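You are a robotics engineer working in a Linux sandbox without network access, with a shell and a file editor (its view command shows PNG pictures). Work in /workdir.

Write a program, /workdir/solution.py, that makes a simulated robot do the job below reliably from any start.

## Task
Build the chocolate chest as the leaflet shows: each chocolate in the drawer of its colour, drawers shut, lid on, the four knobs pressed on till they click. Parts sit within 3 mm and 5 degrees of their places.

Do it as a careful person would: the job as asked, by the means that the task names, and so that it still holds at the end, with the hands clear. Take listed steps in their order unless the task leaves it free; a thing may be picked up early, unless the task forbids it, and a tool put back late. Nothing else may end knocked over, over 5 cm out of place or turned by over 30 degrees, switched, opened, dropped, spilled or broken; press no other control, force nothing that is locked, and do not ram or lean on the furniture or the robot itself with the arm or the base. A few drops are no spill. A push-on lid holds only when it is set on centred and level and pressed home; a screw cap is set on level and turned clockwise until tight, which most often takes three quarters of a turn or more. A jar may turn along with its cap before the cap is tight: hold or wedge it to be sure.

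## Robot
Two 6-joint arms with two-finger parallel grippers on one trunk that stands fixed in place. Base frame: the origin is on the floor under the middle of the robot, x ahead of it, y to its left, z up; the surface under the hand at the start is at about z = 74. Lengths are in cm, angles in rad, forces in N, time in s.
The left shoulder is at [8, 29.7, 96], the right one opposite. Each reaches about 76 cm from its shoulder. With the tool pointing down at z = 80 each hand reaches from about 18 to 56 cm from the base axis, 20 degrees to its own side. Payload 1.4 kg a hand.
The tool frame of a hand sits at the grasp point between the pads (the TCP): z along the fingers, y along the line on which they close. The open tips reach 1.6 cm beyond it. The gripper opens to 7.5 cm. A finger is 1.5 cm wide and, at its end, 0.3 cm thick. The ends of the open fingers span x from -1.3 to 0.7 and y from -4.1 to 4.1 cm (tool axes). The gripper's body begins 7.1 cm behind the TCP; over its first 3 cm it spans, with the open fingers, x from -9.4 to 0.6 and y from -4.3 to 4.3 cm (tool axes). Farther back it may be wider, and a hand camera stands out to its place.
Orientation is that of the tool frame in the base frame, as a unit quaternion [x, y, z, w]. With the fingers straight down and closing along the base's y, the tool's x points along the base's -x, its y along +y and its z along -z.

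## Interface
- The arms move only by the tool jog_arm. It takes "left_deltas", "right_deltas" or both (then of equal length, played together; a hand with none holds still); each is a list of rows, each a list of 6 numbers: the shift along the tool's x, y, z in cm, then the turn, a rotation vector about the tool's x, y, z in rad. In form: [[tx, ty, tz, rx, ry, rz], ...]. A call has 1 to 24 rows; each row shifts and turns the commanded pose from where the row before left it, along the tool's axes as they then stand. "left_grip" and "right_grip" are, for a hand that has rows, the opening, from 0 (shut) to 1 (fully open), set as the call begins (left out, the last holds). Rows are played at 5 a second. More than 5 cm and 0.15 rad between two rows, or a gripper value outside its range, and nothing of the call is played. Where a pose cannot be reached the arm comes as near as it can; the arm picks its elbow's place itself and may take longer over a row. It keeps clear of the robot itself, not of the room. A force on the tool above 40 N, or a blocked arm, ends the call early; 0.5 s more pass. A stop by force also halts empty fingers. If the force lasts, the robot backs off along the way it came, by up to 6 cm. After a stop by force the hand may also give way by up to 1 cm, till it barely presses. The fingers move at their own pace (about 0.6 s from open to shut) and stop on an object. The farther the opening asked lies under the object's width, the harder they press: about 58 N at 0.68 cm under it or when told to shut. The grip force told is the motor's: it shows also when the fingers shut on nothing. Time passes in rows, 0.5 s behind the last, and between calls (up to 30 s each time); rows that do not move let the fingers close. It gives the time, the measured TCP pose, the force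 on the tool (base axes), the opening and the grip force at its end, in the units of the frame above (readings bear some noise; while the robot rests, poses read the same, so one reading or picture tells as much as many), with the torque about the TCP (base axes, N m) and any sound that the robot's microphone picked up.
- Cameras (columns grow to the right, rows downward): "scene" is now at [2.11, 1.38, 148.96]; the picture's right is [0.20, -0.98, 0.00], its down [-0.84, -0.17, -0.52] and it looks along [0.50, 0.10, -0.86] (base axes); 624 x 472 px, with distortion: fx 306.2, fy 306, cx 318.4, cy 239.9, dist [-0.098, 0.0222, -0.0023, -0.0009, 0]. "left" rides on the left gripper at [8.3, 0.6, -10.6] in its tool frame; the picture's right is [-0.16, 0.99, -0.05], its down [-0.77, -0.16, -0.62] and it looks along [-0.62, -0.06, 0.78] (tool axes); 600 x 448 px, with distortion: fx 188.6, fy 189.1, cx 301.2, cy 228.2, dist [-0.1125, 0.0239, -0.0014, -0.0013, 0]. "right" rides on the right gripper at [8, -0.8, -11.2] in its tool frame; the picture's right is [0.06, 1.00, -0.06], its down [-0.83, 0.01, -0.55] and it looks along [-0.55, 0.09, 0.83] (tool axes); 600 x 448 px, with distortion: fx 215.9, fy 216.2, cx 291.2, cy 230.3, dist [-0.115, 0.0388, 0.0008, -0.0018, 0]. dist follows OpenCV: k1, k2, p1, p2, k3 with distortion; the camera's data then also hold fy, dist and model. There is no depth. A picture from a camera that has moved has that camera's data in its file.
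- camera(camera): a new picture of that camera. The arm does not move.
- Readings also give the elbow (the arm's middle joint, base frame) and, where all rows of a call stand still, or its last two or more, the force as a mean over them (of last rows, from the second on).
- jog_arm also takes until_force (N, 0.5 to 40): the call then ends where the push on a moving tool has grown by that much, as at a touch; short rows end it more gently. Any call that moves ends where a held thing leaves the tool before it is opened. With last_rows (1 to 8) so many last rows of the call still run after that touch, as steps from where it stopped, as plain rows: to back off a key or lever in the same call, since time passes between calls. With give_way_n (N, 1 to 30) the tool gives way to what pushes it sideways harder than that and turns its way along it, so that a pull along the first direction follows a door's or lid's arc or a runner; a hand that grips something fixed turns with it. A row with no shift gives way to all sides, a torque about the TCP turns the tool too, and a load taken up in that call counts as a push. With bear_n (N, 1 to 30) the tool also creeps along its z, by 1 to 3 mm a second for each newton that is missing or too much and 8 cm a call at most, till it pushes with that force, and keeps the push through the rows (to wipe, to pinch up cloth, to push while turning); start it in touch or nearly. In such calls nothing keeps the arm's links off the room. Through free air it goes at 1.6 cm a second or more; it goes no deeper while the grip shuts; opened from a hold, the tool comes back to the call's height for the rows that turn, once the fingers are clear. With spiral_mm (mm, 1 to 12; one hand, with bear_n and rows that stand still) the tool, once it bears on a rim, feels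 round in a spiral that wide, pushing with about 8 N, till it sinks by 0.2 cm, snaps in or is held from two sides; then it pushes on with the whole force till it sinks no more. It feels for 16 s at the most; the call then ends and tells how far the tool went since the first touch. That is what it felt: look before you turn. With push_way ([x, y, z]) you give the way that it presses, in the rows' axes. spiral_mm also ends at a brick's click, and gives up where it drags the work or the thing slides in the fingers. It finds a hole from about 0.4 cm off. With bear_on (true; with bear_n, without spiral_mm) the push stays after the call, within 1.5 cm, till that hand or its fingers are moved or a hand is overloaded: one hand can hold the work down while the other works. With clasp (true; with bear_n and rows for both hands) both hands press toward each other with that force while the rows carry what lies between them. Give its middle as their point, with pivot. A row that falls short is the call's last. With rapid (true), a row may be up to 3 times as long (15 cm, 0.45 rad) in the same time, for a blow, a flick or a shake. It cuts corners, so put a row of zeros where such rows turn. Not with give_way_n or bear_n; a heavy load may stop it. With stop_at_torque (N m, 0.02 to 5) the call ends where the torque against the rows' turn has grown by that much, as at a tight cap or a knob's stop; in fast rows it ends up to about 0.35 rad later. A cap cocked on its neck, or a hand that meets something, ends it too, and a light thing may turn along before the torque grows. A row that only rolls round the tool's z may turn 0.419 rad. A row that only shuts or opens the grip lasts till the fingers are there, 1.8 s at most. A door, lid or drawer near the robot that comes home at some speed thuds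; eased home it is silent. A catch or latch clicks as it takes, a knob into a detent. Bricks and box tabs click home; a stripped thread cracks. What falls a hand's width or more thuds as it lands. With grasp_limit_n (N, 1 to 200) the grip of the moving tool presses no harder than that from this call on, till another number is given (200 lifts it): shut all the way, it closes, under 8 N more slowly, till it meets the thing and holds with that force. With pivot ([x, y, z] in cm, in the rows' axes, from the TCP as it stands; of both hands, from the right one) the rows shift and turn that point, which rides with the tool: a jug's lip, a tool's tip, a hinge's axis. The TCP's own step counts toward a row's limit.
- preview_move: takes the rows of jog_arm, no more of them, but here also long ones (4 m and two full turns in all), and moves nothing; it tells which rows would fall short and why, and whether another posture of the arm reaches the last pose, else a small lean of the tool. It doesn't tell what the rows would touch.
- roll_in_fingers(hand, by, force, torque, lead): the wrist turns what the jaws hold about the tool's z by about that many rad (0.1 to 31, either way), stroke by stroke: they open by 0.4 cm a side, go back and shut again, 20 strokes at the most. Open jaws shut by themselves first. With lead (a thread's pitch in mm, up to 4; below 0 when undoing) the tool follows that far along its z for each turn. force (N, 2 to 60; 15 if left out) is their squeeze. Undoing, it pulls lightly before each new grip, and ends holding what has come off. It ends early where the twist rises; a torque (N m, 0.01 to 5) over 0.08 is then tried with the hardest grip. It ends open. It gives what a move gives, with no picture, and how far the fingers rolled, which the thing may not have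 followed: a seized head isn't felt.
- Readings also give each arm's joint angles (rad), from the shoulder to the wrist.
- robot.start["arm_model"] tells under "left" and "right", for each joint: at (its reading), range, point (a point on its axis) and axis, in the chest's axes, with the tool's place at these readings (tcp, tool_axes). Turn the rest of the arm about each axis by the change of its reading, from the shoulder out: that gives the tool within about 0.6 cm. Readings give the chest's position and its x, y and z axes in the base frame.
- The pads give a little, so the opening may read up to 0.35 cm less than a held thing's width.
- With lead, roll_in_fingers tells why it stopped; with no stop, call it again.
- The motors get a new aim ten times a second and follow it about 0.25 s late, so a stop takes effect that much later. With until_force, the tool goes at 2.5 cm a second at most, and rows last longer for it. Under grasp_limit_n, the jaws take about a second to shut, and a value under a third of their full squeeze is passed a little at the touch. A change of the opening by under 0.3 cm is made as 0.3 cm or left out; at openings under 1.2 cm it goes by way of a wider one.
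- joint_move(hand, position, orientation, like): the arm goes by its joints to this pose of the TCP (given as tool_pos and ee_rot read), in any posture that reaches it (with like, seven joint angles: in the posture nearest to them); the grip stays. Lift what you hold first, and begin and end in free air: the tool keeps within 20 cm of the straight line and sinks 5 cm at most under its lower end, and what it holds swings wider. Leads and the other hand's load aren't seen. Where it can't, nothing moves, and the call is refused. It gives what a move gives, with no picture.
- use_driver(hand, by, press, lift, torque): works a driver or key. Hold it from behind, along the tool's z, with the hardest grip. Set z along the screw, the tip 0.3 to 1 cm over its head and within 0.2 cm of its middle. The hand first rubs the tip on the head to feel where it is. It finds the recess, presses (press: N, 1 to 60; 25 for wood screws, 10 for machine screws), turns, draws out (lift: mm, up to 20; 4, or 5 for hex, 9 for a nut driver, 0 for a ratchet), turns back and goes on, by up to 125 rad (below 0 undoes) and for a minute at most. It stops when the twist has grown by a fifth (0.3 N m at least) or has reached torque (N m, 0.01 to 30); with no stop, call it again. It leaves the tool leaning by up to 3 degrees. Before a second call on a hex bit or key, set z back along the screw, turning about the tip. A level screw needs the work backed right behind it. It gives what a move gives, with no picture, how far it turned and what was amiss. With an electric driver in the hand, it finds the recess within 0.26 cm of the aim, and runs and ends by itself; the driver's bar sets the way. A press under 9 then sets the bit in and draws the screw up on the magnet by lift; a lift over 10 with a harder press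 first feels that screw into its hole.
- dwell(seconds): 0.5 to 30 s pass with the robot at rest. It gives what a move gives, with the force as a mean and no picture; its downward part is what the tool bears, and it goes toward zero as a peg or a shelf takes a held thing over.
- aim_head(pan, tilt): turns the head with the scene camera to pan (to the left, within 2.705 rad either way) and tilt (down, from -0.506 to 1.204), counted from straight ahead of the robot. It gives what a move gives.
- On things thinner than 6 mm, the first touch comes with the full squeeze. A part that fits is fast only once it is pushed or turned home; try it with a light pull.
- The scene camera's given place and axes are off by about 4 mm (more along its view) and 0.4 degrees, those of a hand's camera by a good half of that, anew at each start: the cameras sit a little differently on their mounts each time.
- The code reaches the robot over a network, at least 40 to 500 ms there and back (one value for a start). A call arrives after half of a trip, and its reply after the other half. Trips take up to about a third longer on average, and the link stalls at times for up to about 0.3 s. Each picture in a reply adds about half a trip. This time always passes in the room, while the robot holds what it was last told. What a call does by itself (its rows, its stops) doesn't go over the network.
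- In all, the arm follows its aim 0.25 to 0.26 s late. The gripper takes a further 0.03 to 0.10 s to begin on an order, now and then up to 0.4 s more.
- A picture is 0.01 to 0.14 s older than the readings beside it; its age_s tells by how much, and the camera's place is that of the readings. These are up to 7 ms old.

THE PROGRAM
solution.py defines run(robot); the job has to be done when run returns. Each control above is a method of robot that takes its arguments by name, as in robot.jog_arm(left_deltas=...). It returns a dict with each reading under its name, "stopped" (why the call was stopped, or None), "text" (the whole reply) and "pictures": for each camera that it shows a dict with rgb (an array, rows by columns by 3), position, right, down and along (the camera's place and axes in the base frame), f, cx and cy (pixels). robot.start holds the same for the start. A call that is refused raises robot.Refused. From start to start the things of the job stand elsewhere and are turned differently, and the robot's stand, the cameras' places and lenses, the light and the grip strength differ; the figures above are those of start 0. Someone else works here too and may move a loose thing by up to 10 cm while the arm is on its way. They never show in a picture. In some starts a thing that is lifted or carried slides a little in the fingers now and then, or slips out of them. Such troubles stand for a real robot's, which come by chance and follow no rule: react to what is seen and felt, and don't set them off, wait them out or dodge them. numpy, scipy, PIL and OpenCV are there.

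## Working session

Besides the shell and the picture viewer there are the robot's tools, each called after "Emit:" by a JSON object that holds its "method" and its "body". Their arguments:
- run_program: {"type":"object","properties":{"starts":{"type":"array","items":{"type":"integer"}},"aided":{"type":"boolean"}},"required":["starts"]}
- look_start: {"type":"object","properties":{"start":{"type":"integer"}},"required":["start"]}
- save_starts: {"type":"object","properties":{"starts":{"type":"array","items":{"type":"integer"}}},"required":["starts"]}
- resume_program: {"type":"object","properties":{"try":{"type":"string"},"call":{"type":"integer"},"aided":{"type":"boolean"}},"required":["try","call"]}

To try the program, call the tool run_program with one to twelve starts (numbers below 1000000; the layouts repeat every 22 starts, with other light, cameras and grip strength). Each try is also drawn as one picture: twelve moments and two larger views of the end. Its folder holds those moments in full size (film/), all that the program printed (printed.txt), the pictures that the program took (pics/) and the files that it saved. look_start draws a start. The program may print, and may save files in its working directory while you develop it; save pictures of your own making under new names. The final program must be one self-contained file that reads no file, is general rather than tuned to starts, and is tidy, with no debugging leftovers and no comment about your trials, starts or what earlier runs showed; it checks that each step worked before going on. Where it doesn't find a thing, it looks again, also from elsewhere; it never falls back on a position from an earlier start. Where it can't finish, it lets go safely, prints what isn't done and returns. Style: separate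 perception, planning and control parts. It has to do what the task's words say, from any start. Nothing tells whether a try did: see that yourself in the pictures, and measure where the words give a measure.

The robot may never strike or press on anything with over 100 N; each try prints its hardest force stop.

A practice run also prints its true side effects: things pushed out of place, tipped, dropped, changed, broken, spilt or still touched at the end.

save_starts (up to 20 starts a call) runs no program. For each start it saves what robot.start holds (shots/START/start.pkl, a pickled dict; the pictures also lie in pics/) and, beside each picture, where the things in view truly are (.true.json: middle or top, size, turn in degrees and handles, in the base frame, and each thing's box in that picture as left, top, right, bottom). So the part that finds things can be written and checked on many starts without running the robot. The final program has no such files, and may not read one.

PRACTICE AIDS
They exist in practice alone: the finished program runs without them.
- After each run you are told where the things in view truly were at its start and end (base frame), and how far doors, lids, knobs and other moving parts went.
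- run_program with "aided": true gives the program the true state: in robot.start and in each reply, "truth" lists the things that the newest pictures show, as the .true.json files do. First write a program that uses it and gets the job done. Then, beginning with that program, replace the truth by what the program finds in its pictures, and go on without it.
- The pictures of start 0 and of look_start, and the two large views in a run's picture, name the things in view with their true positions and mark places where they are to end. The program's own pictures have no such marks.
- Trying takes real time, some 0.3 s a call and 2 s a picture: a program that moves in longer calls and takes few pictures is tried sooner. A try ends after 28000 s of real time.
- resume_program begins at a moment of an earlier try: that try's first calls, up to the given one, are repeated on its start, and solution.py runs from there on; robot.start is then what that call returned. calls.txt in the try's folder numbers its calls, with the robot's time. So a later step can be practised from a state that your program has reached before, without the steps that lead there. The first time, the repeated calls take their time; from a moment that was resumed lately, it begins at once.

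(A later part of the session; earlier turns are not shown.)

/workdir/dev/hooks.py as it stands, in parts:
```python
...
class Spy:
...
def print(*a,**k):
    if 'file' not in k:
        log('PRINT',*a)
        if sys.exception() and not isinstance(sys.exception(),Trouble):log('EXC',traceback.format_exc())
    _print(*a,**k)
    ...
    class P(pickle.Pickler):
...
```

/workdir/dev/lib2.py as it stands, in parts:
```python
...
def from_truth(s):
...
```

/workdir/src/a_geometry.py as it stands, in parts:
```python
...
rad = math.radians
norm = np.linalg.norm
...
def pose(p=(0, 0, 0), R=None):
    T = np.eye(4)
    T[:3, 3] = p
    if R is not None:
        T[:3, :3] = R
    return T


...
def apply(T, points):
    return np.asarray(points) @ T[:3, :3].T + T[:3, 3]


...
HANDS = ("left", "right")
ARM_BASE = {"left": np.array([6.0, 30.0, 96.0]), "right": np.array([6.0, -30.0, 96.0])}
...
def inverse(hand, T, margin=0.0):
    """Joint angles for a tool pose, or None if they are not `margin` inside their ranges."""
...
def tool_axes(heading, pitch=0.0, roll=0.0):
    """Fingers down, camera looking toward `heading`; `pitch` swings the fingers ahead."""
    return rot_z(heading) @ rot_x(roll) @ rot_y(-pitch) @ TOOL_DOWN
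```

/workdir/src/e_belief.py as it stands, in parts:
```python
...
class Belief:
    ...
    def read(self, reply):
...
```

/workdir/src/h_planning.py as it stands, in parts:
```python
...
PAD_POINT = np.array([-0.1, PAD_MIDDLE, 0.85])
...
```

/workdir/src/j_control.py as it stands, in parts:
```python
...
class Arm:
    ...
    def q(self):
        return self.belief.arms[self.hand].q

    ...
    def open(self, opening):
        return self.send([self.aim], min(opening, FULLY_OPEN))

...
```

Emit:
{"method": "run_program", "body": {"starts": [44,45,46,47,48,49,50,51,52,53,54], "aided": true}}

```text
start 44: the program ran to its end; ended at 1598 s after 922 calls; force stops 0; side effects: none; picture: runs/046_start44/film.png
truly, at the start (base frame, cm): chest carcass middle [50.6, 8.3, 78.6], turned 124.0 degrees; gold divider middle [64.2, 48.1, 76.4], turned -6.0 degrees; white shelf insert middle [51.2, 55.6, 75.9], turned -113.0 degrees; gold bow lid middle [52.1, -21.5, 75.6], turned 166.0 degrees; red paper drawer middle [64.4, 26.1, 75.7], turned -115.0 degrees; red foil chocolate middle [63.4, -7.0, 75.2], turned -81.0 degrees; purple paper drawer middle [51.9, 42.6, 75.7], turned 68.0 degrees; purple foil chocolate middle [58.6, 21.2, 75.2], turned -68.0 degrees; green paper drawer middle [49.4, 22.2, 75.7], turned -105.0 degrees; green foil chocolate middle [31.7, 33.2, 75.2], turned 94.0 degrees; blue paper drawer middle [66.4, 36.7, 75.7], turned 83.0 degrees; blue foil chocolate middle [63.3, 7.7, 75.2], turned 151.0 degrees; gold drawer knob middle [38.7, 13.2, 75.0], turned 74.0 degrees; gold drawer knob middle [69.9, 19.5, 75.0], turned -83.0 degrees; gold drawer knob middle [51.7, 28.5, 75.0], turned -90.0 degrees; gold drawer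 knob middle [31.8, -1.9, 75.0], turned -34.0 degrees
truly, at the end (base frame, cm): chest carcass middle [41.0, -5.0, 78.6], turned -134.0 degrees; gold divider middle [41.2, -5.2, 76.6], turned -134.0 degrees; white shelf insert middle [41.2, -5.2, 80.2], turned -134.0 degrees; gold bow lid middle [41.1, -5.1, 83.8], turned -134.0 degrees; red paper drawer middle [43.0, -2.7, 76.5], turned -134.0 degrees; red foil chocolate middle [43.1, -2.9, 76.3], turned -62.0 degrees; purple paper drawer middle [38.7, -7.2, 76.5], turned -134.0 degrees; purple foil chocolate middle [39.1, -7.4, 76.3], turned -179.0 degrees; green paper drawer middle [43.0, -2.7, 80.3], turned -134.0 degrees; blue paper drawer middle [38.7, -7.1, 80.3], turned -134.0 degrees; gold drawer knob middle [40.0, 0.2, 76.5], turned 46.0 degrees; gold drawer knob middle [40.0, 0.1, 80.3], turned -134.0 degrees; gold drawer knob middle [35.8, -4.4, 76.5], turned 46.0 degrees; gold drawer knob middle [35.8, -4.3, 80.3], turned -134.0 degrees
DONE
cpu 77 calls 922

start 45: the program ran to its end; ended at 1321 s after 981 calls; force stops 0; side effects: none; picture: runs/046_start45/film.png
truly, at the start (base frame, cm): chest carcass middle [51.9, 7.7, 78.0], turned -99.0 degrees; gold divider middle [56.3, 41.4, 75.8], turned 0.0 degrees; white shelf insert middle [46.3, 45.7, 75.3], turned -102.0 degrees; gold bow lid middle [41.7, -34.3, 75.0], turned -91.0 degrees; red paper drawer middle [56.3, 30.4, 75.1], turned -107.0 degrees; green paper drawer middle [40.0, 16.8, 75.1], turned 77.0 degrees; green foil chocolate middle [52.2, -10.9, 74.5], turned -101.0 degrees; blue paper drawer middle [63.1, 20.0, 75.1], turned 89.0 degrees; blue foil chocolate middle [65.4, -0.5, 74.5], turned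 -19.0 degrees; purple paper drawer middle [45.6, 28.5, 75.1], turned -121.0 degrees; purple foil chocolate middle [30.1, -11.8, 74.5], turned 102.0 degrees; gold drawer knob middle [36.7, -6.8, 74.3], turned 35.0 degrees; gold drawer knob middle [50.5, -4.8, 74.3], turned -171.0 degrees; gold drawer knob middle [60.7, -1.8, 74.3], turned 68.0 degrees; gold drawer knob middle [43.6, -6.6, 74.3], turned 152.0 degrees
truly, at the end (base frame, cm): chest carcass middle [44.9, 1.2, 78.0], turned -121.0 degrees; gold divider middle [45.1, 1.2, 76.0], turned -121.0 degrees; white shelf insert middle [45.1, 1.1, 79.8], turned -121.0 degrees; gold bow lid middle [41.7, -34.3, 75.0], turned -91.0 degrees; red paper drawer middle [46.4, 4.1, 75.9], turned -121.0 degrees; green paper drawer middle [43.0, -1.4, 75.9], turned -122.0 degrees; blue paper drawer middle [46.3, 4.1, 79.9], turned -119.0 degrees; blue foil chocolate middle [38.6, 25.6, 74.5], turned -20.0 degrees; purple paper drawer middle [43.0, -1.5, 79.9], turned -122.0 degrees; purple foil chocolate middle [43.2, -1.7, 79.6], turned 136.0 degrees; gold drawer knob middle [36.7, -6.8, 74.3], turned 35.0 degrees; gold drawer knob middle [60.7, -1.8, 74.3], turned 68.0 degrees; gold drawer knob middle [30.4, 19.9, 74.3], turned -177.0 degrees
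Setback: the chest has been moved.
Setback: the red chocolate does not go in.
Setback: the blue chocolate does not go in.
Setback: the hand does not get to the blue chocolate.
Setback: the hand does not get to the blue chocolate.
Setback: the hand does not get to the blue chocolate.
Setback: the hand does not get to the blue chocolate.
too many setbacks in one step
cpu 122 calls 981

start 46: the program ran to its end; ended at 2287 s after 1294 calls; force stops 0; side effects: none; picture: runs/046_start46/film.png
truly, at the start (base frame, cm): chest carcass middle [49.2, 29.1, 77.5], turned -82.0 degrees; gold divider middle [45.5, 61.9, 75.5], turned 13.0 degrees; white shelf insert middle [20.1, 56.0, 75.1], turned 124.0 degrees; gold bow lid middle [40.7, 4.4, 74.8], turned -176.0 degrees; blue paper drawer middle [60.0, 43.4, 74.8], turned -105.0 degrees; blue foil chocolate middle [61.0, 27.8, 74.3], turned -60.0 degrees; green paper drawer middle [40.9, 38.6, 74.8], turned 116.0 degrees; green foil chocolate middle [53.7, -16.6, 74.3], turned 156.0 degrees; purple paper drawer middle [54.7, 51.8, 74.8], turned -101.0 degrees; purple foil chocolate middle [55.0, -1.6, 74.3], turned 27.0 degrees; red paper drawer middle [34.5, 46.2, 74.8], turned 58.0 degrees; red foil chocolate middle [57.3, 13.8, 74.3], turned 149.0 degrees; gold drawer knob middle [40.1, 31.7, 74.1], turned -40.0 degrees; gold drawer knob middle [62.0, -0.7, 74.1], turned 135.0 degrees; gold drawer knob middle [54.3, -11.4, 74.1], turned 109.0 degrees; large white cake slice middle [61.2, -49.4, 76.0], turned -77.0 degrees
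truly, at the end (base frame, cm): chest carcass middle [41.9, -2.4, 77.5], turned -131.0 degrees; gold divider middle [42.0, -2.5, 75.7], turned -131.0 degrees; white shelf insert middle [42.1, -2.6, 79.1], turned 49.0 degrees; gold bow lid middle [42.1, -2.4, 82.5], turned -130.0 degrees; blue paper drawer middle [43.7, -0.1, 75.6], turned -131.0 degrees; blue foil chocolate middle [43.9, -0.2, 75.4], turned -178.0 degrees; green paper drawer middle [39.9, -4.5, 75.6], turned -131.0 degrees; green foil chocolate middle [40.1, -4.8, 75.4], turned 169.0 degrees; purple paper drawer middle [43.6, -0.2, 79.2], turned -131.0 degrees; red paper drawer middle [39.8, -4.5, 79.2], turned -131.0 degrees; gold drawer knob middle [37.0, -2.0, 75.6], turned -131.0 degrees; gold drawer knob middle [36.9, -2.0, 79.2], turned -131.0 degrees; gold drawer knob middle [40.7, 2.3, 79.2], turned 49.0 degrees; gold drawer knob middle [40.8, 2.4, 75.6], turned 49.0 degrees
Setback: the shelf does not go in.
Setback: the chest is not where it was.
Setback: the chest is not where it was.
DONE
cpu 105 calls 1294

start 47: the program ran to its end; ended at 1812 s after 1181 calls; force stops 0; side effects: none; picture: runs/046_start47/film.png
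truly, at the start (base frame, cm): chest carcass middle [50.8, 16.4, 79.0], turned 40.0 degrees; gold divider middle [49.7, 61.0, 77.0], turned 8.0 degrees; white shelf insert middle [29.3, 27.0, 76.6], turned -50.0 degrees; gold bow lid middle [53.6, -7.1, 76.3], turned -115.0 degrees; red paper drawer middle [49.4, 52.4, 76.4], turned -38.0 degrees; red foil chocolate middle [59.1, 5.9, 75.9], turned -25.0 degrees; purple paper drawer middle [40.0, 31.7, 76.4], turned -89.0 degrees; purple foil chocolate middle [61.5, 25.9, 75.9], turned 95.0 degrees; green paper drawer middle [39.1, 44.9, 76.4], turned -108.0 degrees; green foil chocolate middle [46.0, 26.9, 75.9], turned 113.0 degrees; blue paper drawer middle [61.4, 34.2, 76.4], turned -98.0 degrees; blue foil chocolate middle [32.9, -3.8, 75.9], turned -66.0 degrees; gold drawer knob middle [43.3, 3.3, 75.7], turned -47.0 degrees; gold drawer knob middle [39.8, 16.1, 75.7], turned 122.0 degrees; gold drawer knob middle [61.9, 39.9, 75.7], turned -26.0 degrees; gold drawer knob middle [50.0, 34.3, 75.7], turned -1.0 degrees
truly, at the end (base frame, cm): chest carcass middle [43.0, -2.8, 79.0], turned -138.0 degrees; gold divider middle [43.2, -2.9, 77.2], turned -138.0 degrees; white shelf insert middle [43.2, -3.0, 80.6], turned -138.0 degrees; gold bow lid middle [43.1, -3.0, 83.9], turned -138.0 degrees; red paper drawer middle [45.1, -0.7, 77.1], turned -138.0 degrees; red foil chocolate middle [45.3, -0.9, 76.9], turned -85.0 degrees; purple paper drawer middle [40.8, -4.6, 77.1], turned -138.0 degrees; purple foil chocolate middle [41.0, -4.9, 76.9], turned 88.0 degrees; green paper drawer middle [45.1, -0.7, 80.6], turned -138.0 degrees; blue paper drawer middle [40.8, -4.6, 80.6], turned -138.0 degrees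; gold drawer knob middle [42.6, 2.1, 77.1], turned -138.0 degrees; gold drawer knob middle [38.3, -1.8, 77.1], turned 42.0 degrees; gold drawer knob middle [42.6, 2.1, 80.6], turned 42.0 degrees; gold drawer knob middle [38.3, -1.8, 80.6], turned 42.0 degrees
Setback: the divider has slipped out.
Setback: the red chocolate does not sit right.
Setback: the red drawer is not in the hand.
Setback: the red chocolate had fallen into a drawer.
DONE
cpu 130 calls 1181

start 48: the program ran to its end; ended at 190 s after 117 calls; force stops 0; side effects: none; picture: runs/046_start48/film.png
truly, at the start (base frame, cm): chest carcass middle [67.0, -10.8, 79.0], turned -28.0 degrees; gold divider middle [74.6, 20.4, 76.9], turned -14.0 degrees; white shelf insert middle [63.6, 32.9, 76.5], turned -142.0 degrees; gold bow lid middle [46.9, -13.2, 76.2], turned 114.0 degrees; red paper drawer middle [57.4, 15.6, 76.2], turned 51.0 degrees; red foil chocolate middle [67.6, -32.5, 75.7], turned 167.0 degrees; purple paper drawer middle [70.9, 0.5, 76.2], turned 78.0 degrees; purple foil chocolate middle [73.1, -22.6, 75.7], turned -17.0 degrees; green paper drawer middle [59.7, 3.4, 76.2], turned 76.0 degrees; green foil chocolate middle [64.4, -41.6, 75.7], turned -58.0 degrees; blue paper drawer middle [54.9, -4.5, 76.2], turned 70.0 degrees; blue foil chocolate middle [46.4, -43.3, 75.7], turned -25.0 degrees; gold drawer knob middle [55.1, -22.7, 75.5], turned -115.0 degrees; gold drawer knob middle [53.5, -38.3, 75.5], turned -48.0 degrees; gold drawer knob middle [48.2, -37.2, 75.5], turned 19.0 degrees; gold drawer knob middle [44.8, 0.2, 75.5], turned 95.0 degrees
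truly, at the end (base frame, cm): chest carcass middle [41.3, -2.6, 79.0], turned -132.0 degrees; gold divider middle [74.6, 20.4, 76.9], turned -14.0 degrees; white shelf insert middle [63.6, 32.9, 76.5], turned -142.0 degrees; gold bow lid middle [36.9, -27.5, 76.2], turned 0.0 degrees; red paper drawer middle [57.4, 15.6, 76.2], turned 51.0 degrees; red foil chocolate middle [67.6, -32.5, 75.7], turned 167.0 degrees; purple paper drawer middle [70.9, 0.5, 76.2], turned 78.0 degrees; purple foil chocolate middle [73.1, -22.6, 75.7], turned -17.0 degrees; green paper drawer middle [59.7, 3.4, 76.2], turned 76.0 degrees; green foil chocolate middle [64.4, -41.6, 75.7], turned -58.0 degrees; blue paper drawer middle [54.9, -4.5, 76.2], turned 70.0 degrees; blue foil chocolate middle [46.4, -43.3, 75.7], turned -25.0 degrees; gold drawer knob middle [55.1, -22.7, 75.5], turned -115.0 degrees; gold drawer knob middle [53.5, -38.3, 75.5], turned -48.0 degrees; gold drawer knob middle [48.2, -37.2, 75.5], turned 19.0 degrees; gold drawer knob middle [35.5, 19.0, 75.5], turned 93.0 degrees
Setback: there is no way to grasp the divider.
Setback: there is no way to grasp the divider.
Setback: there is no way to grasp the divider.
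Setback: there is no way to grasp the divider.
Setback: there is no way to grasp the divider.
too many setbacks in one step
cpu 14 calls 117

start 49: the program ran to its end; ended at 1974 s after 1105 calls; force stops 0; side effects: none; picture: runs/046_start49/film.png
truly, at the start (base frame, cm): chest carcass middle [36.3, 15.3, 78.7], turned -139.0 degrees; gold divider middle [58.5, 48.0, 76.8], turned -5.0 degrees; white shelf insert middle [36.1, 38.1, 76.3], turned 89.0 degrees; gold bow lid middle [33.4, -16.5, 76.1], turned 21.0 degrees; green paper drawer middle [54.3, 24.8, 76.1], turned -102.0 degrees; green foil chocolate middle [55.8, -24.5, 75.6], turned -173.0 degrees; blue paper drawer middle [57.9, 32.9, 76.1], turned 94.0 degrees; blue foil chocolate middle [51.3, 3.4, 75.6], turned 130.0 degrees; purple paper drawer middle [44.8, 28.4, 76.1], turned -95.0 degrees; purple foil chocolate middle [58.6, 17.7, 75.6], turned -78.0 degrees; red paper drawer middle [46.5, 37.0, 76.1], turned 112.0 degrees; red foil chocolate middle [54.8, -14.6, 75.6], turned -143.0 degrees; gold drawer knob middle [55.7, 3.5, 75.5], turned 41.0 degrees; gold drawer knob middle [44.6, -5.3, 75.5], turned 93.0 degrees; gold drawer knob middle [38.2, -8.1, 75.5], turned -60.0 degrees; gold drawer knob middle [25.3, 0.6, 75.5], turned 146.0 degrees
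truly, at the end (base frame, cm): chest carcass middle [43.5, 2.7, 78.7], turned -126.0 degrees; gold divider middle [43.7, 2.5, 77.0], turned -127.0 degrees; white shelf insert middle [43.7, 2.6, 80.3], turned 53.0 degrees; gold bow lid middle [43.7, 2.5, 83.6], turned 54.0 degrees; green paper drawer middle [45.1, 5.1, 76.9], turned -126.0 degrees; blue paper drawer middle [41.7, 0.4, 76.9], turned -126.0 degrees; purple paper drawer middle [45.0, 5.2, 80.3], turned -126.0 degrees; red paper drawer middle [41.7, 0.5, 80.3], turned -127.0 degrees; gold drawer knob middle [42.0, 7.4, 80.3], turned -126.0 degrees; gold drawer knob middle [42.1, 7.3, 76.9], turned 54.0 degrees; gold drawer knob middle [38.7, 2.6, 76.9], turned 54.0 degrees; gold drawer knob middle [38.7, 2.7, 80.3], turned 53.0 degrees
Setback: the green chocolate does not sit right.
Setback: the green chocolate had fallen into a drawer.
Setback: the hand does not get to the purple chocolate.
Setback: the hand does not get to the purple chocolate.
DONE
cpu 106 calls 1105

start 50: the program ran to its end; ended at 1953 s after 1137 calls; force stops 0; side effects: none; picture: runs/046_start50/film.png
truly, at the start (base frame, cm): chest carcass middle [53.9, -4.5, 79.4], turned -174.0 degrees; gold divider middle [58.7, 32.5, 77.1], turned -7.0 degrees; white shelf insert middle [29.0, 39.0, 76.7], turned -124.0 degrees; gold bow lid middle [49.2, -38.9, 76.4], turned 112.0 degrees; red paper drawer middle [40.5, 14.5, 76.4], turned -109.0 degrees; red foil chocolate middle [30.4, -28.1, 75.9], turned -35.0 degrees; purple paper drawer middle [55.1, 11.0, 76.4], turned -116.0 degrees; purple foil chocolate middle [35.2, -3.4, 75.9], turned -59.0 degrees; green paper drawer middle [70.8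, 16.5, 76.4], turned -116.0 degrees; green foil chocolate middle [28.6, -15.6, 75.9], turned -41.0 degrees; blue paper drawer middle [42.9, 24.1, 76.4], turned -58.0 degrees; blue foil chocolate middle [38.8, -7.9, 75.9], turned 104.0 degrees; gold drawer knob middle [53.0, -19.0, 75.7], turned -54.0 degrees; gold drawer knob middle [45.4, -20.4, 75.7], turned 120.0 degrees; gold drawer knob middle [47.9, 10.2, 75.7], turned 159.0 degrees; gold drawer knob middle [42.0, 0.9, 75.7], turned -68.0 degrees
truly, at the end (base frame, cm): chest carcass middle [41.0, -2.2, 79.4], turned -132.0 degrees; gold divider middle [41.2, -2.4, 77.3], turned -132.0 degrees; white shelf insert middle [41.2, -2.4, 81.1], turned -132.0 degrees; gold bow lid middle [41.3, -2.3, 84.8], turned 48.0 degrees; red paper drawer middle [43.1, 0.3, 77.2], turned -132.0 degrees; purple paper drawer middle [38.7, -4.5, 77.2], turned -132.0 degrees; green paper drawer middle [43.0, 0.2, 81.2], turned -132.0 degrees; blue paper drawer middle [38.7, -4.5, 81.1], turned -134.0 degrees; gold drawer knob middle [35.6, -1.6, 81.1], turned -134.0 degrees; gold drawer knob middle [39.9, 3.0, 81.1], turned 48.0 degrees; gold drawer knob middle [35.6, -1.7, 77.2], turned 48.0 degrees; gold drawer knob middle [40.0, 3.1, 77.2], turned -132.0 degrees
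Setback: the blue chocolate has slipped out.
DONE
cpu 104 calls 1137

start 51: the program ran to its end; ended at 758 s after 559 calls; force stops 0; side effects: none; picture: runs/046_start51/film.png
truly, at the start (base frame, cm): chest carcass middle [52.0, 2.1, 77.9], turned -84.0 degrees; gold divider middle [55.8, 44.7, 75.8], turned 6.0 degrees; white shelf insert middle [39.9, 48.0, 75.3], turned -94.0 degrees; gold bow lid middle [52.5, -20.0, 75.0], turned 136.0 degrees; green paper drawer middle [46.7, 20.3, 75.1], turned -91.0 degrees; green foil chocolate middle [64.5, -17.7, 74.5], turned 70.0 degrees; purple paper drawer middle [50.3, 31.9, 75.1], turned -61.0 degrees; purple foil chocolate middle [67.0, 25.5, 74.5], turned -118.0 degrees; red paper drawer middle [37.2, 26.2, 75.1], turned -71.0 degrees; red foil chocolate middle [55.3, 27.6, 74.5], turned -19.0 degrees; blue paper drawer middle [57.6, 19.6, 75.1], turned -61.0 degrees; blue foil chocolate middle [72.0, -5.8, 74.5], turned -136.0 degrees; gold drawer knob middle [42.7, 0.0, 74.3], turned -146.0 degrees; gold drawer knob middle [63.2, 6.2, 74.3], turned 38.0 degrees; gold drawer knob middle [60.4, 10.6, 74.3], turned -90.0 degrees; gold drawer knob middle [45.9, 11.7, 74.3], turned -17.0 degrees
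truly, at the end (base frame, cm): chest carcass middle [42.8, -2.8, 77.9], turned -135.0 degrees; gold divider middle [43.0, -3.0, 76.0], turned -135.0 degrees; white shelf insert middle [43.0, -3.0, 79.6], turned -135.0 degrees; gold bow lid middle [52.5, -20.0, 75.0], turned 136.0 degrees; green paper drawer middle [44.7, -0.4, 75.9], turned -134.0 degrees; purple paper drawer middle [40.2, -4.8, 75.9], turned -135.0 degrees; red paper drawer middle [44.9, -0.4, 79.7], turned -135.0 degrees; red foil chocolate middle [55.3, 27.6, 74.5], turned -19.0 degrees; blue paper drawer middle [40.5, -4.9, 79.7], turned -135.0 degrees; blue foil chocolate middle [72.0, -5.8, 74.5], turned -136.0 degrees; gold drawer knob middle [30.1, 16.2, 74.3], turned -115.0 degrees; gold drawer knob middle [63.2, 6.2, 74.3], turned 38.0 degrees; gold drawer knob middle [60.4, 10.6, 74.3], turned -90.0 degrees; gold drawer knob middle [45.9, 11.7, 74.3], turned -17.0 degrees
Setback: there is no way to grasp the blue chocolate.
Setback: there is no way to grasp the blue chocolate.
Setback: there is no way to grasp the blue chocolate.
Setback: there is no way to grasp the blue chocolate.
Setback: there is no way to grasp the blue chocolate.
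too many setbacks in one step
cpu 58 calls 559

start 52: the program ran to its end; ended at 2156 s after 1607 calls; force stops 0; side effects: none; picture: runs/046_start52/film.png
truly, at the start (base frame, cm): chest carcass middle [51.1, -15.2, 78.8], turned -117.0 degrees; gold divider middle [55.1, 36.9, 76.8], turned -2.0 degrees; white shelf insert middle [27.1, 27.9, 76.4], turned -121.0 degrees; gold bow lid middle [40.0, -32.9, 76.1], turned -95.0 degrees; green paper drawer middle [46.3, 18.7, 76.1], turned 97.0 degrees; green foil chocolate middle [33.3, 4.8, 75.7], turned 107.0 degrees; red paper drawer middle [56.0, 25.2, 76.1], turned 71.0 degrees; red foil chocolate middle [60.2, 17.0, 75.7], turned 125.0 degrees; blue paper drawer middle [45.1, 28.3, 76.1], turned -95.0 degrees; blue foil chocolate middle [41.3, -0.2, 75.7], turned 28.0 degrees; purple paper drawer middle [47.6, 9.9, 76.1], turned -96.0 degrees; purple foil chocolate middle [56.2, -1.1, 75.7], turned 138.0 degrees; gold drawer knob middle [48.6, 1.1, 75.5], turned -130.0 degrees; gold drawer knob middle [37.6, -2.8, 75.5], turned -11.0 degrees; gold drawer knob middle [59.6, 10.2, 75.5], turned 17.0 degrees; gold drawer knob middle [51.2, -38.0, 75.5], turned -136.0 degrees
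truly, at the end (base frame, cm): chest carcass middle [40.3, -4.1, 78.8], turned -138.0 degrees; gold divider middle [40.4, -4.3, 77.0], turned -138.0 degrees; white shelf insert middle [40.4, -4.3, 80.4], turned -138.0 degrees; gold bow lid middle [40.5, -4.3, 83.7], turned -138.0 degrees; green paper drawer middle [42.4, -2.0, 76.9], turned -138.0 degrees; red paper drawer middle [38.0, -5.9, 76.9], turned -138.0 degrees; blue paper drawer middle [42.3, -2.1, 80.4], turned -138.0 degrees; purple paper drawer middle [38.0, -6.0, 80.4], turned -138.0 degrees; gold drawer knob middle [35.5, -3.1, 80.4], turned 42.0 degrees; gold drawer knob middle [35.4, -3.1, 76.9], turned -138.0 degrees; gold drawer knob middle [39.7, 0.7, 80.4], turned -138.0 degrees; gold drawer knob middle [39.8, 0.8, 76.9], turned 42.0 degrees
Setback: the fingers have missed the divider.
Setback: the red chocolate has slipped out.
Setback: the red chocolate had fallen into a drawer.
Setback: the red chocolate does not come to hand.
Setback: the red chocolate does not come to hand.
Setback: the purple chocolate does not go in.
Setback: the lid has slipped out.
Setback: the knob has slipped out.
DONE
cpu 184 calls 1607

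start 53: the program ran to its end; ended at 551 s after 251 calls; force stops 0; side effects: none; picture: runs/046_start53/film.png
truly, at the start (base frame, cm): chest carcass middle [24.2, 38.6, 77.1], turned -24.0 degrees; gold divider middle [44.4, 60.2, 75.2], turned 12.0 degrees; white shelf insert middle [24.0, 56.2, 74.7], turned -59.0 degrees; gold bow lid middle [46.9, -6.6, 74.5], turned -84.0 degrees; green paper drawer middle [49.2, 51.7, 74.5], turned -105.0 degrees; green foil chocolate middle [49.6, 10.6, 74.0], turned -150.0 degrees; purple paper drawer middle [40.1, 34.9, 74.5], turned 84.0 degrees; purple foil chocolate middle [36.7, 17.4, 74.0], turned 30.0 degrees; red paper drawer middle [36.8, 46.2, 74.5], turned -82.0 degrees; red foil chocolate middle [60.5, 8.9, 74.0], turned 27.0 degrees; blue paper drawer middle [47.4, 40.1, 74.5], turned 106.0 degrees; blue foil chocolate middle [28.9, 7.5, 74.0], turned -121.0 degrees; gold drawer knob middle [55.0, -4.7, 73.9], turned 157.0 degrees; gold drawer knob middle [31.0, 23.0, 73.9], turned 49.0 degrees; gold drawer knob middle [46.6, 27.1, 73.9], turned 67.0 degrees; gold drawer knob middle [44.8, -17.6, 73.9], turned 66.0 degrees
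truly, at the end (base frame, cm): chest carcass middle [38.6, -2.6, 77.1], turned -120.0 degrees; gold divider middle [38.4, -0.2, 73.9], turned -29.0 degrees; white shelf insert middle [24.0, 56.2, 74.7], turned -59.0 degrees; gold bow lid middle [26.0, 14.7, 74.5], turned -60.0 degrees; green paper drawer middle [49.2, 51.7, 74.5], turned -105.0 degrees; green foil chocolate middle [49.6, 10.6, 74.0], turned -150.0 degrees; purple paper drawer middle [40.1, 34.9, 74.5], turned 84.0 degrees; purple foil chocolate middle [36.7, 17.4, 74.0], turned 30.0 degrees; red paper drawer middle [36.8, 46.2, 74.5], turned -82.0 degrees; red foil chocolate middle [60.5, 8.9, 74.0], turned 27.0 degrees; blue paper drawer middle [47.4, 40.1, 74.5], turned 106.0 degrees; blue foil chocolate middle [29.0, 7.4, 74.0], turned -121.0 degrees; gold drawer knob middle [55.0, -4.7, 73.9], turned 157.0 degrees; gold drawer knob middle [31.0, 23.0, 73.9], turned 49.0 degrees; gold drawer knob middle [46.6, 27.1, 73.9], turned 67.0 degrees; gold drawer knob middle [44.8, -17.6, 73.9], turned 66.0 degrees
Setback: the divider has slipped out.
Setback: the divider has not stayed in its seat.
Setback: there is no way to grasp the divider.
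Setback: there is no way to grasp the divider.
Setback: there is no way to grasp the divider.
too many setbacks in one step
cpu 135 calls 251

start 54: the program ran to its end; ended at 803 s after 396 calls; force stops 0; side effects: none; picture: runs/046_start54/film.png
truly, at the start (base frame, cm): chest carcass middle [57.0, 9.8, 78.2], turned 129.0 degrees; gold divider middle [52.1, 54.7, 75.9], turned 5.0 degrees; white shelf insert middle [42.2, 55.9, 75.5], turned 37.0 degrees; gold bow lid middle [51.9, -12.9, 75.2], turned -80.0 degrees; blue paper drawer middle [57.8, 35.1, 75.2], turned 62.0 degrees; blue foil chocolate middle [31.6, -3.9, 74.7], turned -35.0 degrees; green paper drawer middle [37.8, 41.3, 75.2], turned 115.0 degrees; green foil chocolate middle [70.2, -1.1, 74.7], turned -95.0 degrees; purple paper drawer middle [62.8, 26.6, 75.2], turned -92.0 degrees; purple foil chocolate middle [45.4, 6.5, 74.7], turned 160.0 degrees; red paper drawer middle [49.5, 25.0, 75.2], turned -90.0 degrees; red foil chocolate middle [60.0, -8.8, 74.7], turned 101.0 degrees; gold drawer knob middle [32.1, -7.8, 74.5], turned 1.0 degrees; gold drawer knob middle [34.8, 28.6, 74.5], turned -85.0 degrees; gold drawer knob middle [33.2, 23.1, 74.5], turned 38.0 degrees; gold drawer knob middle [60.3, -25.1, 74.5], turned -59.0 degrees
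truly, at the end (base frame, cm): chest carcass middle [44.6, 2.1, 78.2], turned -126.0 degrees; gold divider middle [44.8, 2.0, 76.2], turned -126.0 degrees; white shelf insert middle [42.2, 55.9, 75.5], turned 37.0 degrees; gold bow lid middle [51.9, -12.9, 75.2], turned -80.0 degrees; blue paper drawer middle [46.4, 4.8, 76.1], turned -126.0 degrees; blue foil chocolate middle [31.6, -3.9, 74.7], turned -35.0 degrees; green paper drawer middle [42.5, -0.4, 76.1], turned -126.0 degrees; green foil chocolate middle [70.2, -1.1, 74.7], turned -95.0 degrees; purple paper drawer middle [62.8, 26.6, 75.2], turned -92.0 degrees; purple foil chocolate middle [26.9, 17.7, 74.7], turned -167.0 degrees; red paper drawer middle [49.5, 25.0, 75.2], turned -90.0 degrees; red foil chocolate middle [60.0, -8.8, 74.7], turned 101.0 degrees; gold drawer knob middle [32.1, -7.8, 74.5], turned 1.0 degrees; gold drawer knob middle [34.8, 28.6, 74.5], turned -85.0 degrees; gold drawer knob middle [33.2, 23.1, 74.5], turned 38.0 degrees; gold drawer knob middle [60.3, -25.1, 74.5], turned -59.0 degrees
Setback: there is no way to grasp the green chocolate.
Setback: there is no way to grasp the green chocolate.
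Setback: there is no way to grasp the green chocolate.
Setback: there is no way to grasp the green chocolate.
Setback: there is no way to grasp the green chocolate.
too many setbacks in one step
cpu 140 calls 396
```

```bash
cd /workdir; sed -n 120,207p src/a_geometry.py; python3 - <<'E'
exec(open('/workdir/dev/lib2.py').read())
far={}
for f in sorted(glob.glob('/workdir/shots/*/start.pkl')):
    s=int(f.split('/')[-2]);B,P=from_truth(s)
    for n,p in P.items():
        m=apply(B.pose(p),p.shape.middle);far.setdefault(p.kind,[]).append((round(min(norm((m-ARM_BASE[h])[:2]) for h in HANDS),1),s))
for k,v in far.items():print(k,[(float(a),b) for a,b in sorted(v)[::-1][:6]])
for pitch in (42,46,50,54):
    o=[]
    for lim in (-1.15,-1.25,-1.32,-1.5):
        r=max(r for r in np.arange(55,80,.1) if (q:=inverse('right',pose(np.array([6+r,-30,75.2])-tool_axes(0,rad(pitch))@PAD_POINT,tool_axes(0,rad(pitch))),0.0)) is not None and q[2]>lim);o.append(round(float(r),1))
    print(pitch,o)
E
```

```text
    return math.acos(min(1.0, max(-1.0, T[2, 2])))


def unit(v):
    return v / np.maximum(norm(v, axis=-1, keepdims=True), 1e-12)


HANDS = ("left", "right")
ARM_BASE = {"left": np.array([6.0, 30.0, 96.0]), "right": np.array([6.0, -30.0, 96.0])}
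TOOL_DOWN = np.diag([-1.0, 1.0, -1.0])
WRIST_IN_TOOL = np.array([-4.4, 0.0, -16.63])
SHOULDER_OFFSET, UPPER_ARM, FOREARM, WRIST_DROP = 2.0, 26.4, np.array([24.5, 0.0, 6.0]), 7.4
JOINT_LOW = np.array([-2.5, -1.536, -1.536, -3.106, -1.536, -2.059])
JOINT_HIGH = np.array([2.5, 2.059, 1.483, -0.035, 1.536, 2.059])


def other(hand):
    return HANDS[1 - HANDS.index(hand)]


def chain(hand, q):
    """The tool pose, and a point and the axis of each joint."""
    R0 = rot_z(q[0])
    shoulder = ARM_BASE[hand] + R0[:, 0] * SHOULDER_OFFSET
    elbow = shoulder + R0 @ rot_y(q[1])[:, 2] * UPPER_ARM
    knuckle = elbow + R0 @ rot_y(q[1] + q[2]) @ FOREARM
    R3 = R0 @ rot_y(q[1] + q[2] + q[3])
    wrist = knuckle - R3[:, 2] * WRIST_DROP
    R = R3 @ rot_x(q[4]) @ rot_z(q[5]) @ TOOL_DOWN
    points = np.array([ARM_BASE[hand], shoulder, elbow, knuckle, wrist, wrist])
    axes = np.array([Z, R0[:, 1], R0[:, 1], R0[:, 1], R3[:, 0], -R[:, 2]])
    return pose(wrist - R @ WRIST_IN_TOOL, R), points, axes


def forward(hand, q):
    return chain(hand, q)[0]


def jacobian(hand, q):
    """Shift and turn of the TCP (base axes) for a turn of each joint."""
    T, points, axes = chain(hand, q)
    return np.vstack([np.cross(axes, T[:3, 3] - points).T, axes.T])


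def read_joints(hand, reply):
    """The six joint angles, counted alike for both arms and refined by the finer tool reading."""
    sign, angles = -1 if hand == "left" else 1, reply[hand + "_joint angles"]
    q = np.array([sign * angles[0], angles[1], angles[3] - QUARTER, angles[4] - QUARTER,
                  sign * (QUARTER - angles[5]), -sign * angles[6]])
    T, told = forward(hand, q), Rotation.from_quat(reply[hand + "_ee_rot"]).as_matrix()
    weights = np.array([0.05] * 3 + [0.8] * 3)
    error = np.r_[reply[hand + "_tool_pos"] - T[:3, 3], rot_log(told @ T[:3, :3].T)] * weights
    J = jacobian(hand, q) * weights[:, None]
    return q + np.linalg.solve(J.T @ J + np.eye(6), J.T @ error)


def gravity_torques(hand, q):
    """The load of the arm's own weight on each joint, in N m."""
    T, p, axes = chain(hand, q)
    centres = np.vstack([(p[:4] + p[1:5]) / 2, p[4], apply(T, (-3.5, 0, -10))])
    weights = np.outer([0, 12.8, 9.8, 4.4, 3.9, 7.8], -Z)
    return np.array([np.cross(centres[j:] - p[j], weights[j:]).sum(axis=0) @ axes[j]
                     for j in range(6)]) / 100


def inverse(hand, T, margin=0.0):
    """Joint angles for a tool pose, or None if they are not `margin` inside their ranges."""
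    w = T[:3, 3] + T[:3, :3] @ WRIST_IN_TOOL - ARM_BASE[hand]
    q0 = math.atan2(w[1], w[0])
    M = rot_z(-q0) @ T[:3, :3] @ TOOL_DOWN
    pitch = math.atan2(M[0, 2], M[2, 2])
    x = math.hypot(w[0], w[1]) - SHOULDER_OFFSET + WRIST_DROP * math.sin(pitch)
    z = w[2] + WRIST_DROP * math.cos(pitch)
    fore = math.hypot(FOREARM[0], FOREARM[2])
    cos = (x * x + z * z - UPPER_ARM ** 2 - fore ** 2) / (2 * UPPER_ARM * fore)
    if abs(cos) > 1:
        return None
    bend = math.acos(cos)
    q1 = math.atan2(x, z) - math.atan2(fore * math.sin(bend), UPPER_ARM + fore * cos)
    q2 = bend - math.pi / 2 + math.atan2(FOREARM[2], FOREARM[0])
    q = np.array([q0, q1, q2, pitch - q1 - q2, math.asin(min(1.0, max(-1.0, -M[1, 2]))),
                  math.atan2(M[1, 0], M[1, 1])])
    return q if joint_room(q) > margin else None


def joint_room(q):
    return min((q - JOINT_LOW).min(), (JOINT_HIGH - q).min())

carcass [(59.4, 16), (54.9, 10), (54.3, 6), (53.8, 7), (51.6, 18), (51.0, 45)]
divider [(60.9, 44), (60.9, 22), (60.9, 0), (60.6, 15), (60.3, 4), (57.2, 231)]
stand [(60.9, 44), (60.9, 22), (60.9, 0), (60.6, 15), (60.3, 4), (57.2, 231)]
shelf [(51.9, 44), (51.9, 22), (51.9, 0), (44.5, 10), (43.3, 45), (43.3, 23)]
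lid [(54.7, 18), (54.0, 14), (52.8, 25), (52.8, 3), (49.5, 4), (49.0, 10)]
drawer [(66.2, 6), (64.2, 19), (62.9, 16), (60.9, 4), (60.8, 44), (60.8, 22)]
chocolate [(70.4, 10), (70.3, 7), (66.3, 45), (66.3, 23), (66.3, 1), (65.5, 19)]
knob [(66.9, 19), (64.8, 44), (64.8, 22), (64.8, 0), (63.7, 14), (63.4, 14)]
42 [66.8, 67.0, 67.0, 67.0]
46 [68.3, 68.4, 68.5, 68.5]
50 [69.6, 69.8, 69.8, 69.8]
54 [70.9, 71.1, 71.1, 71.1]
```

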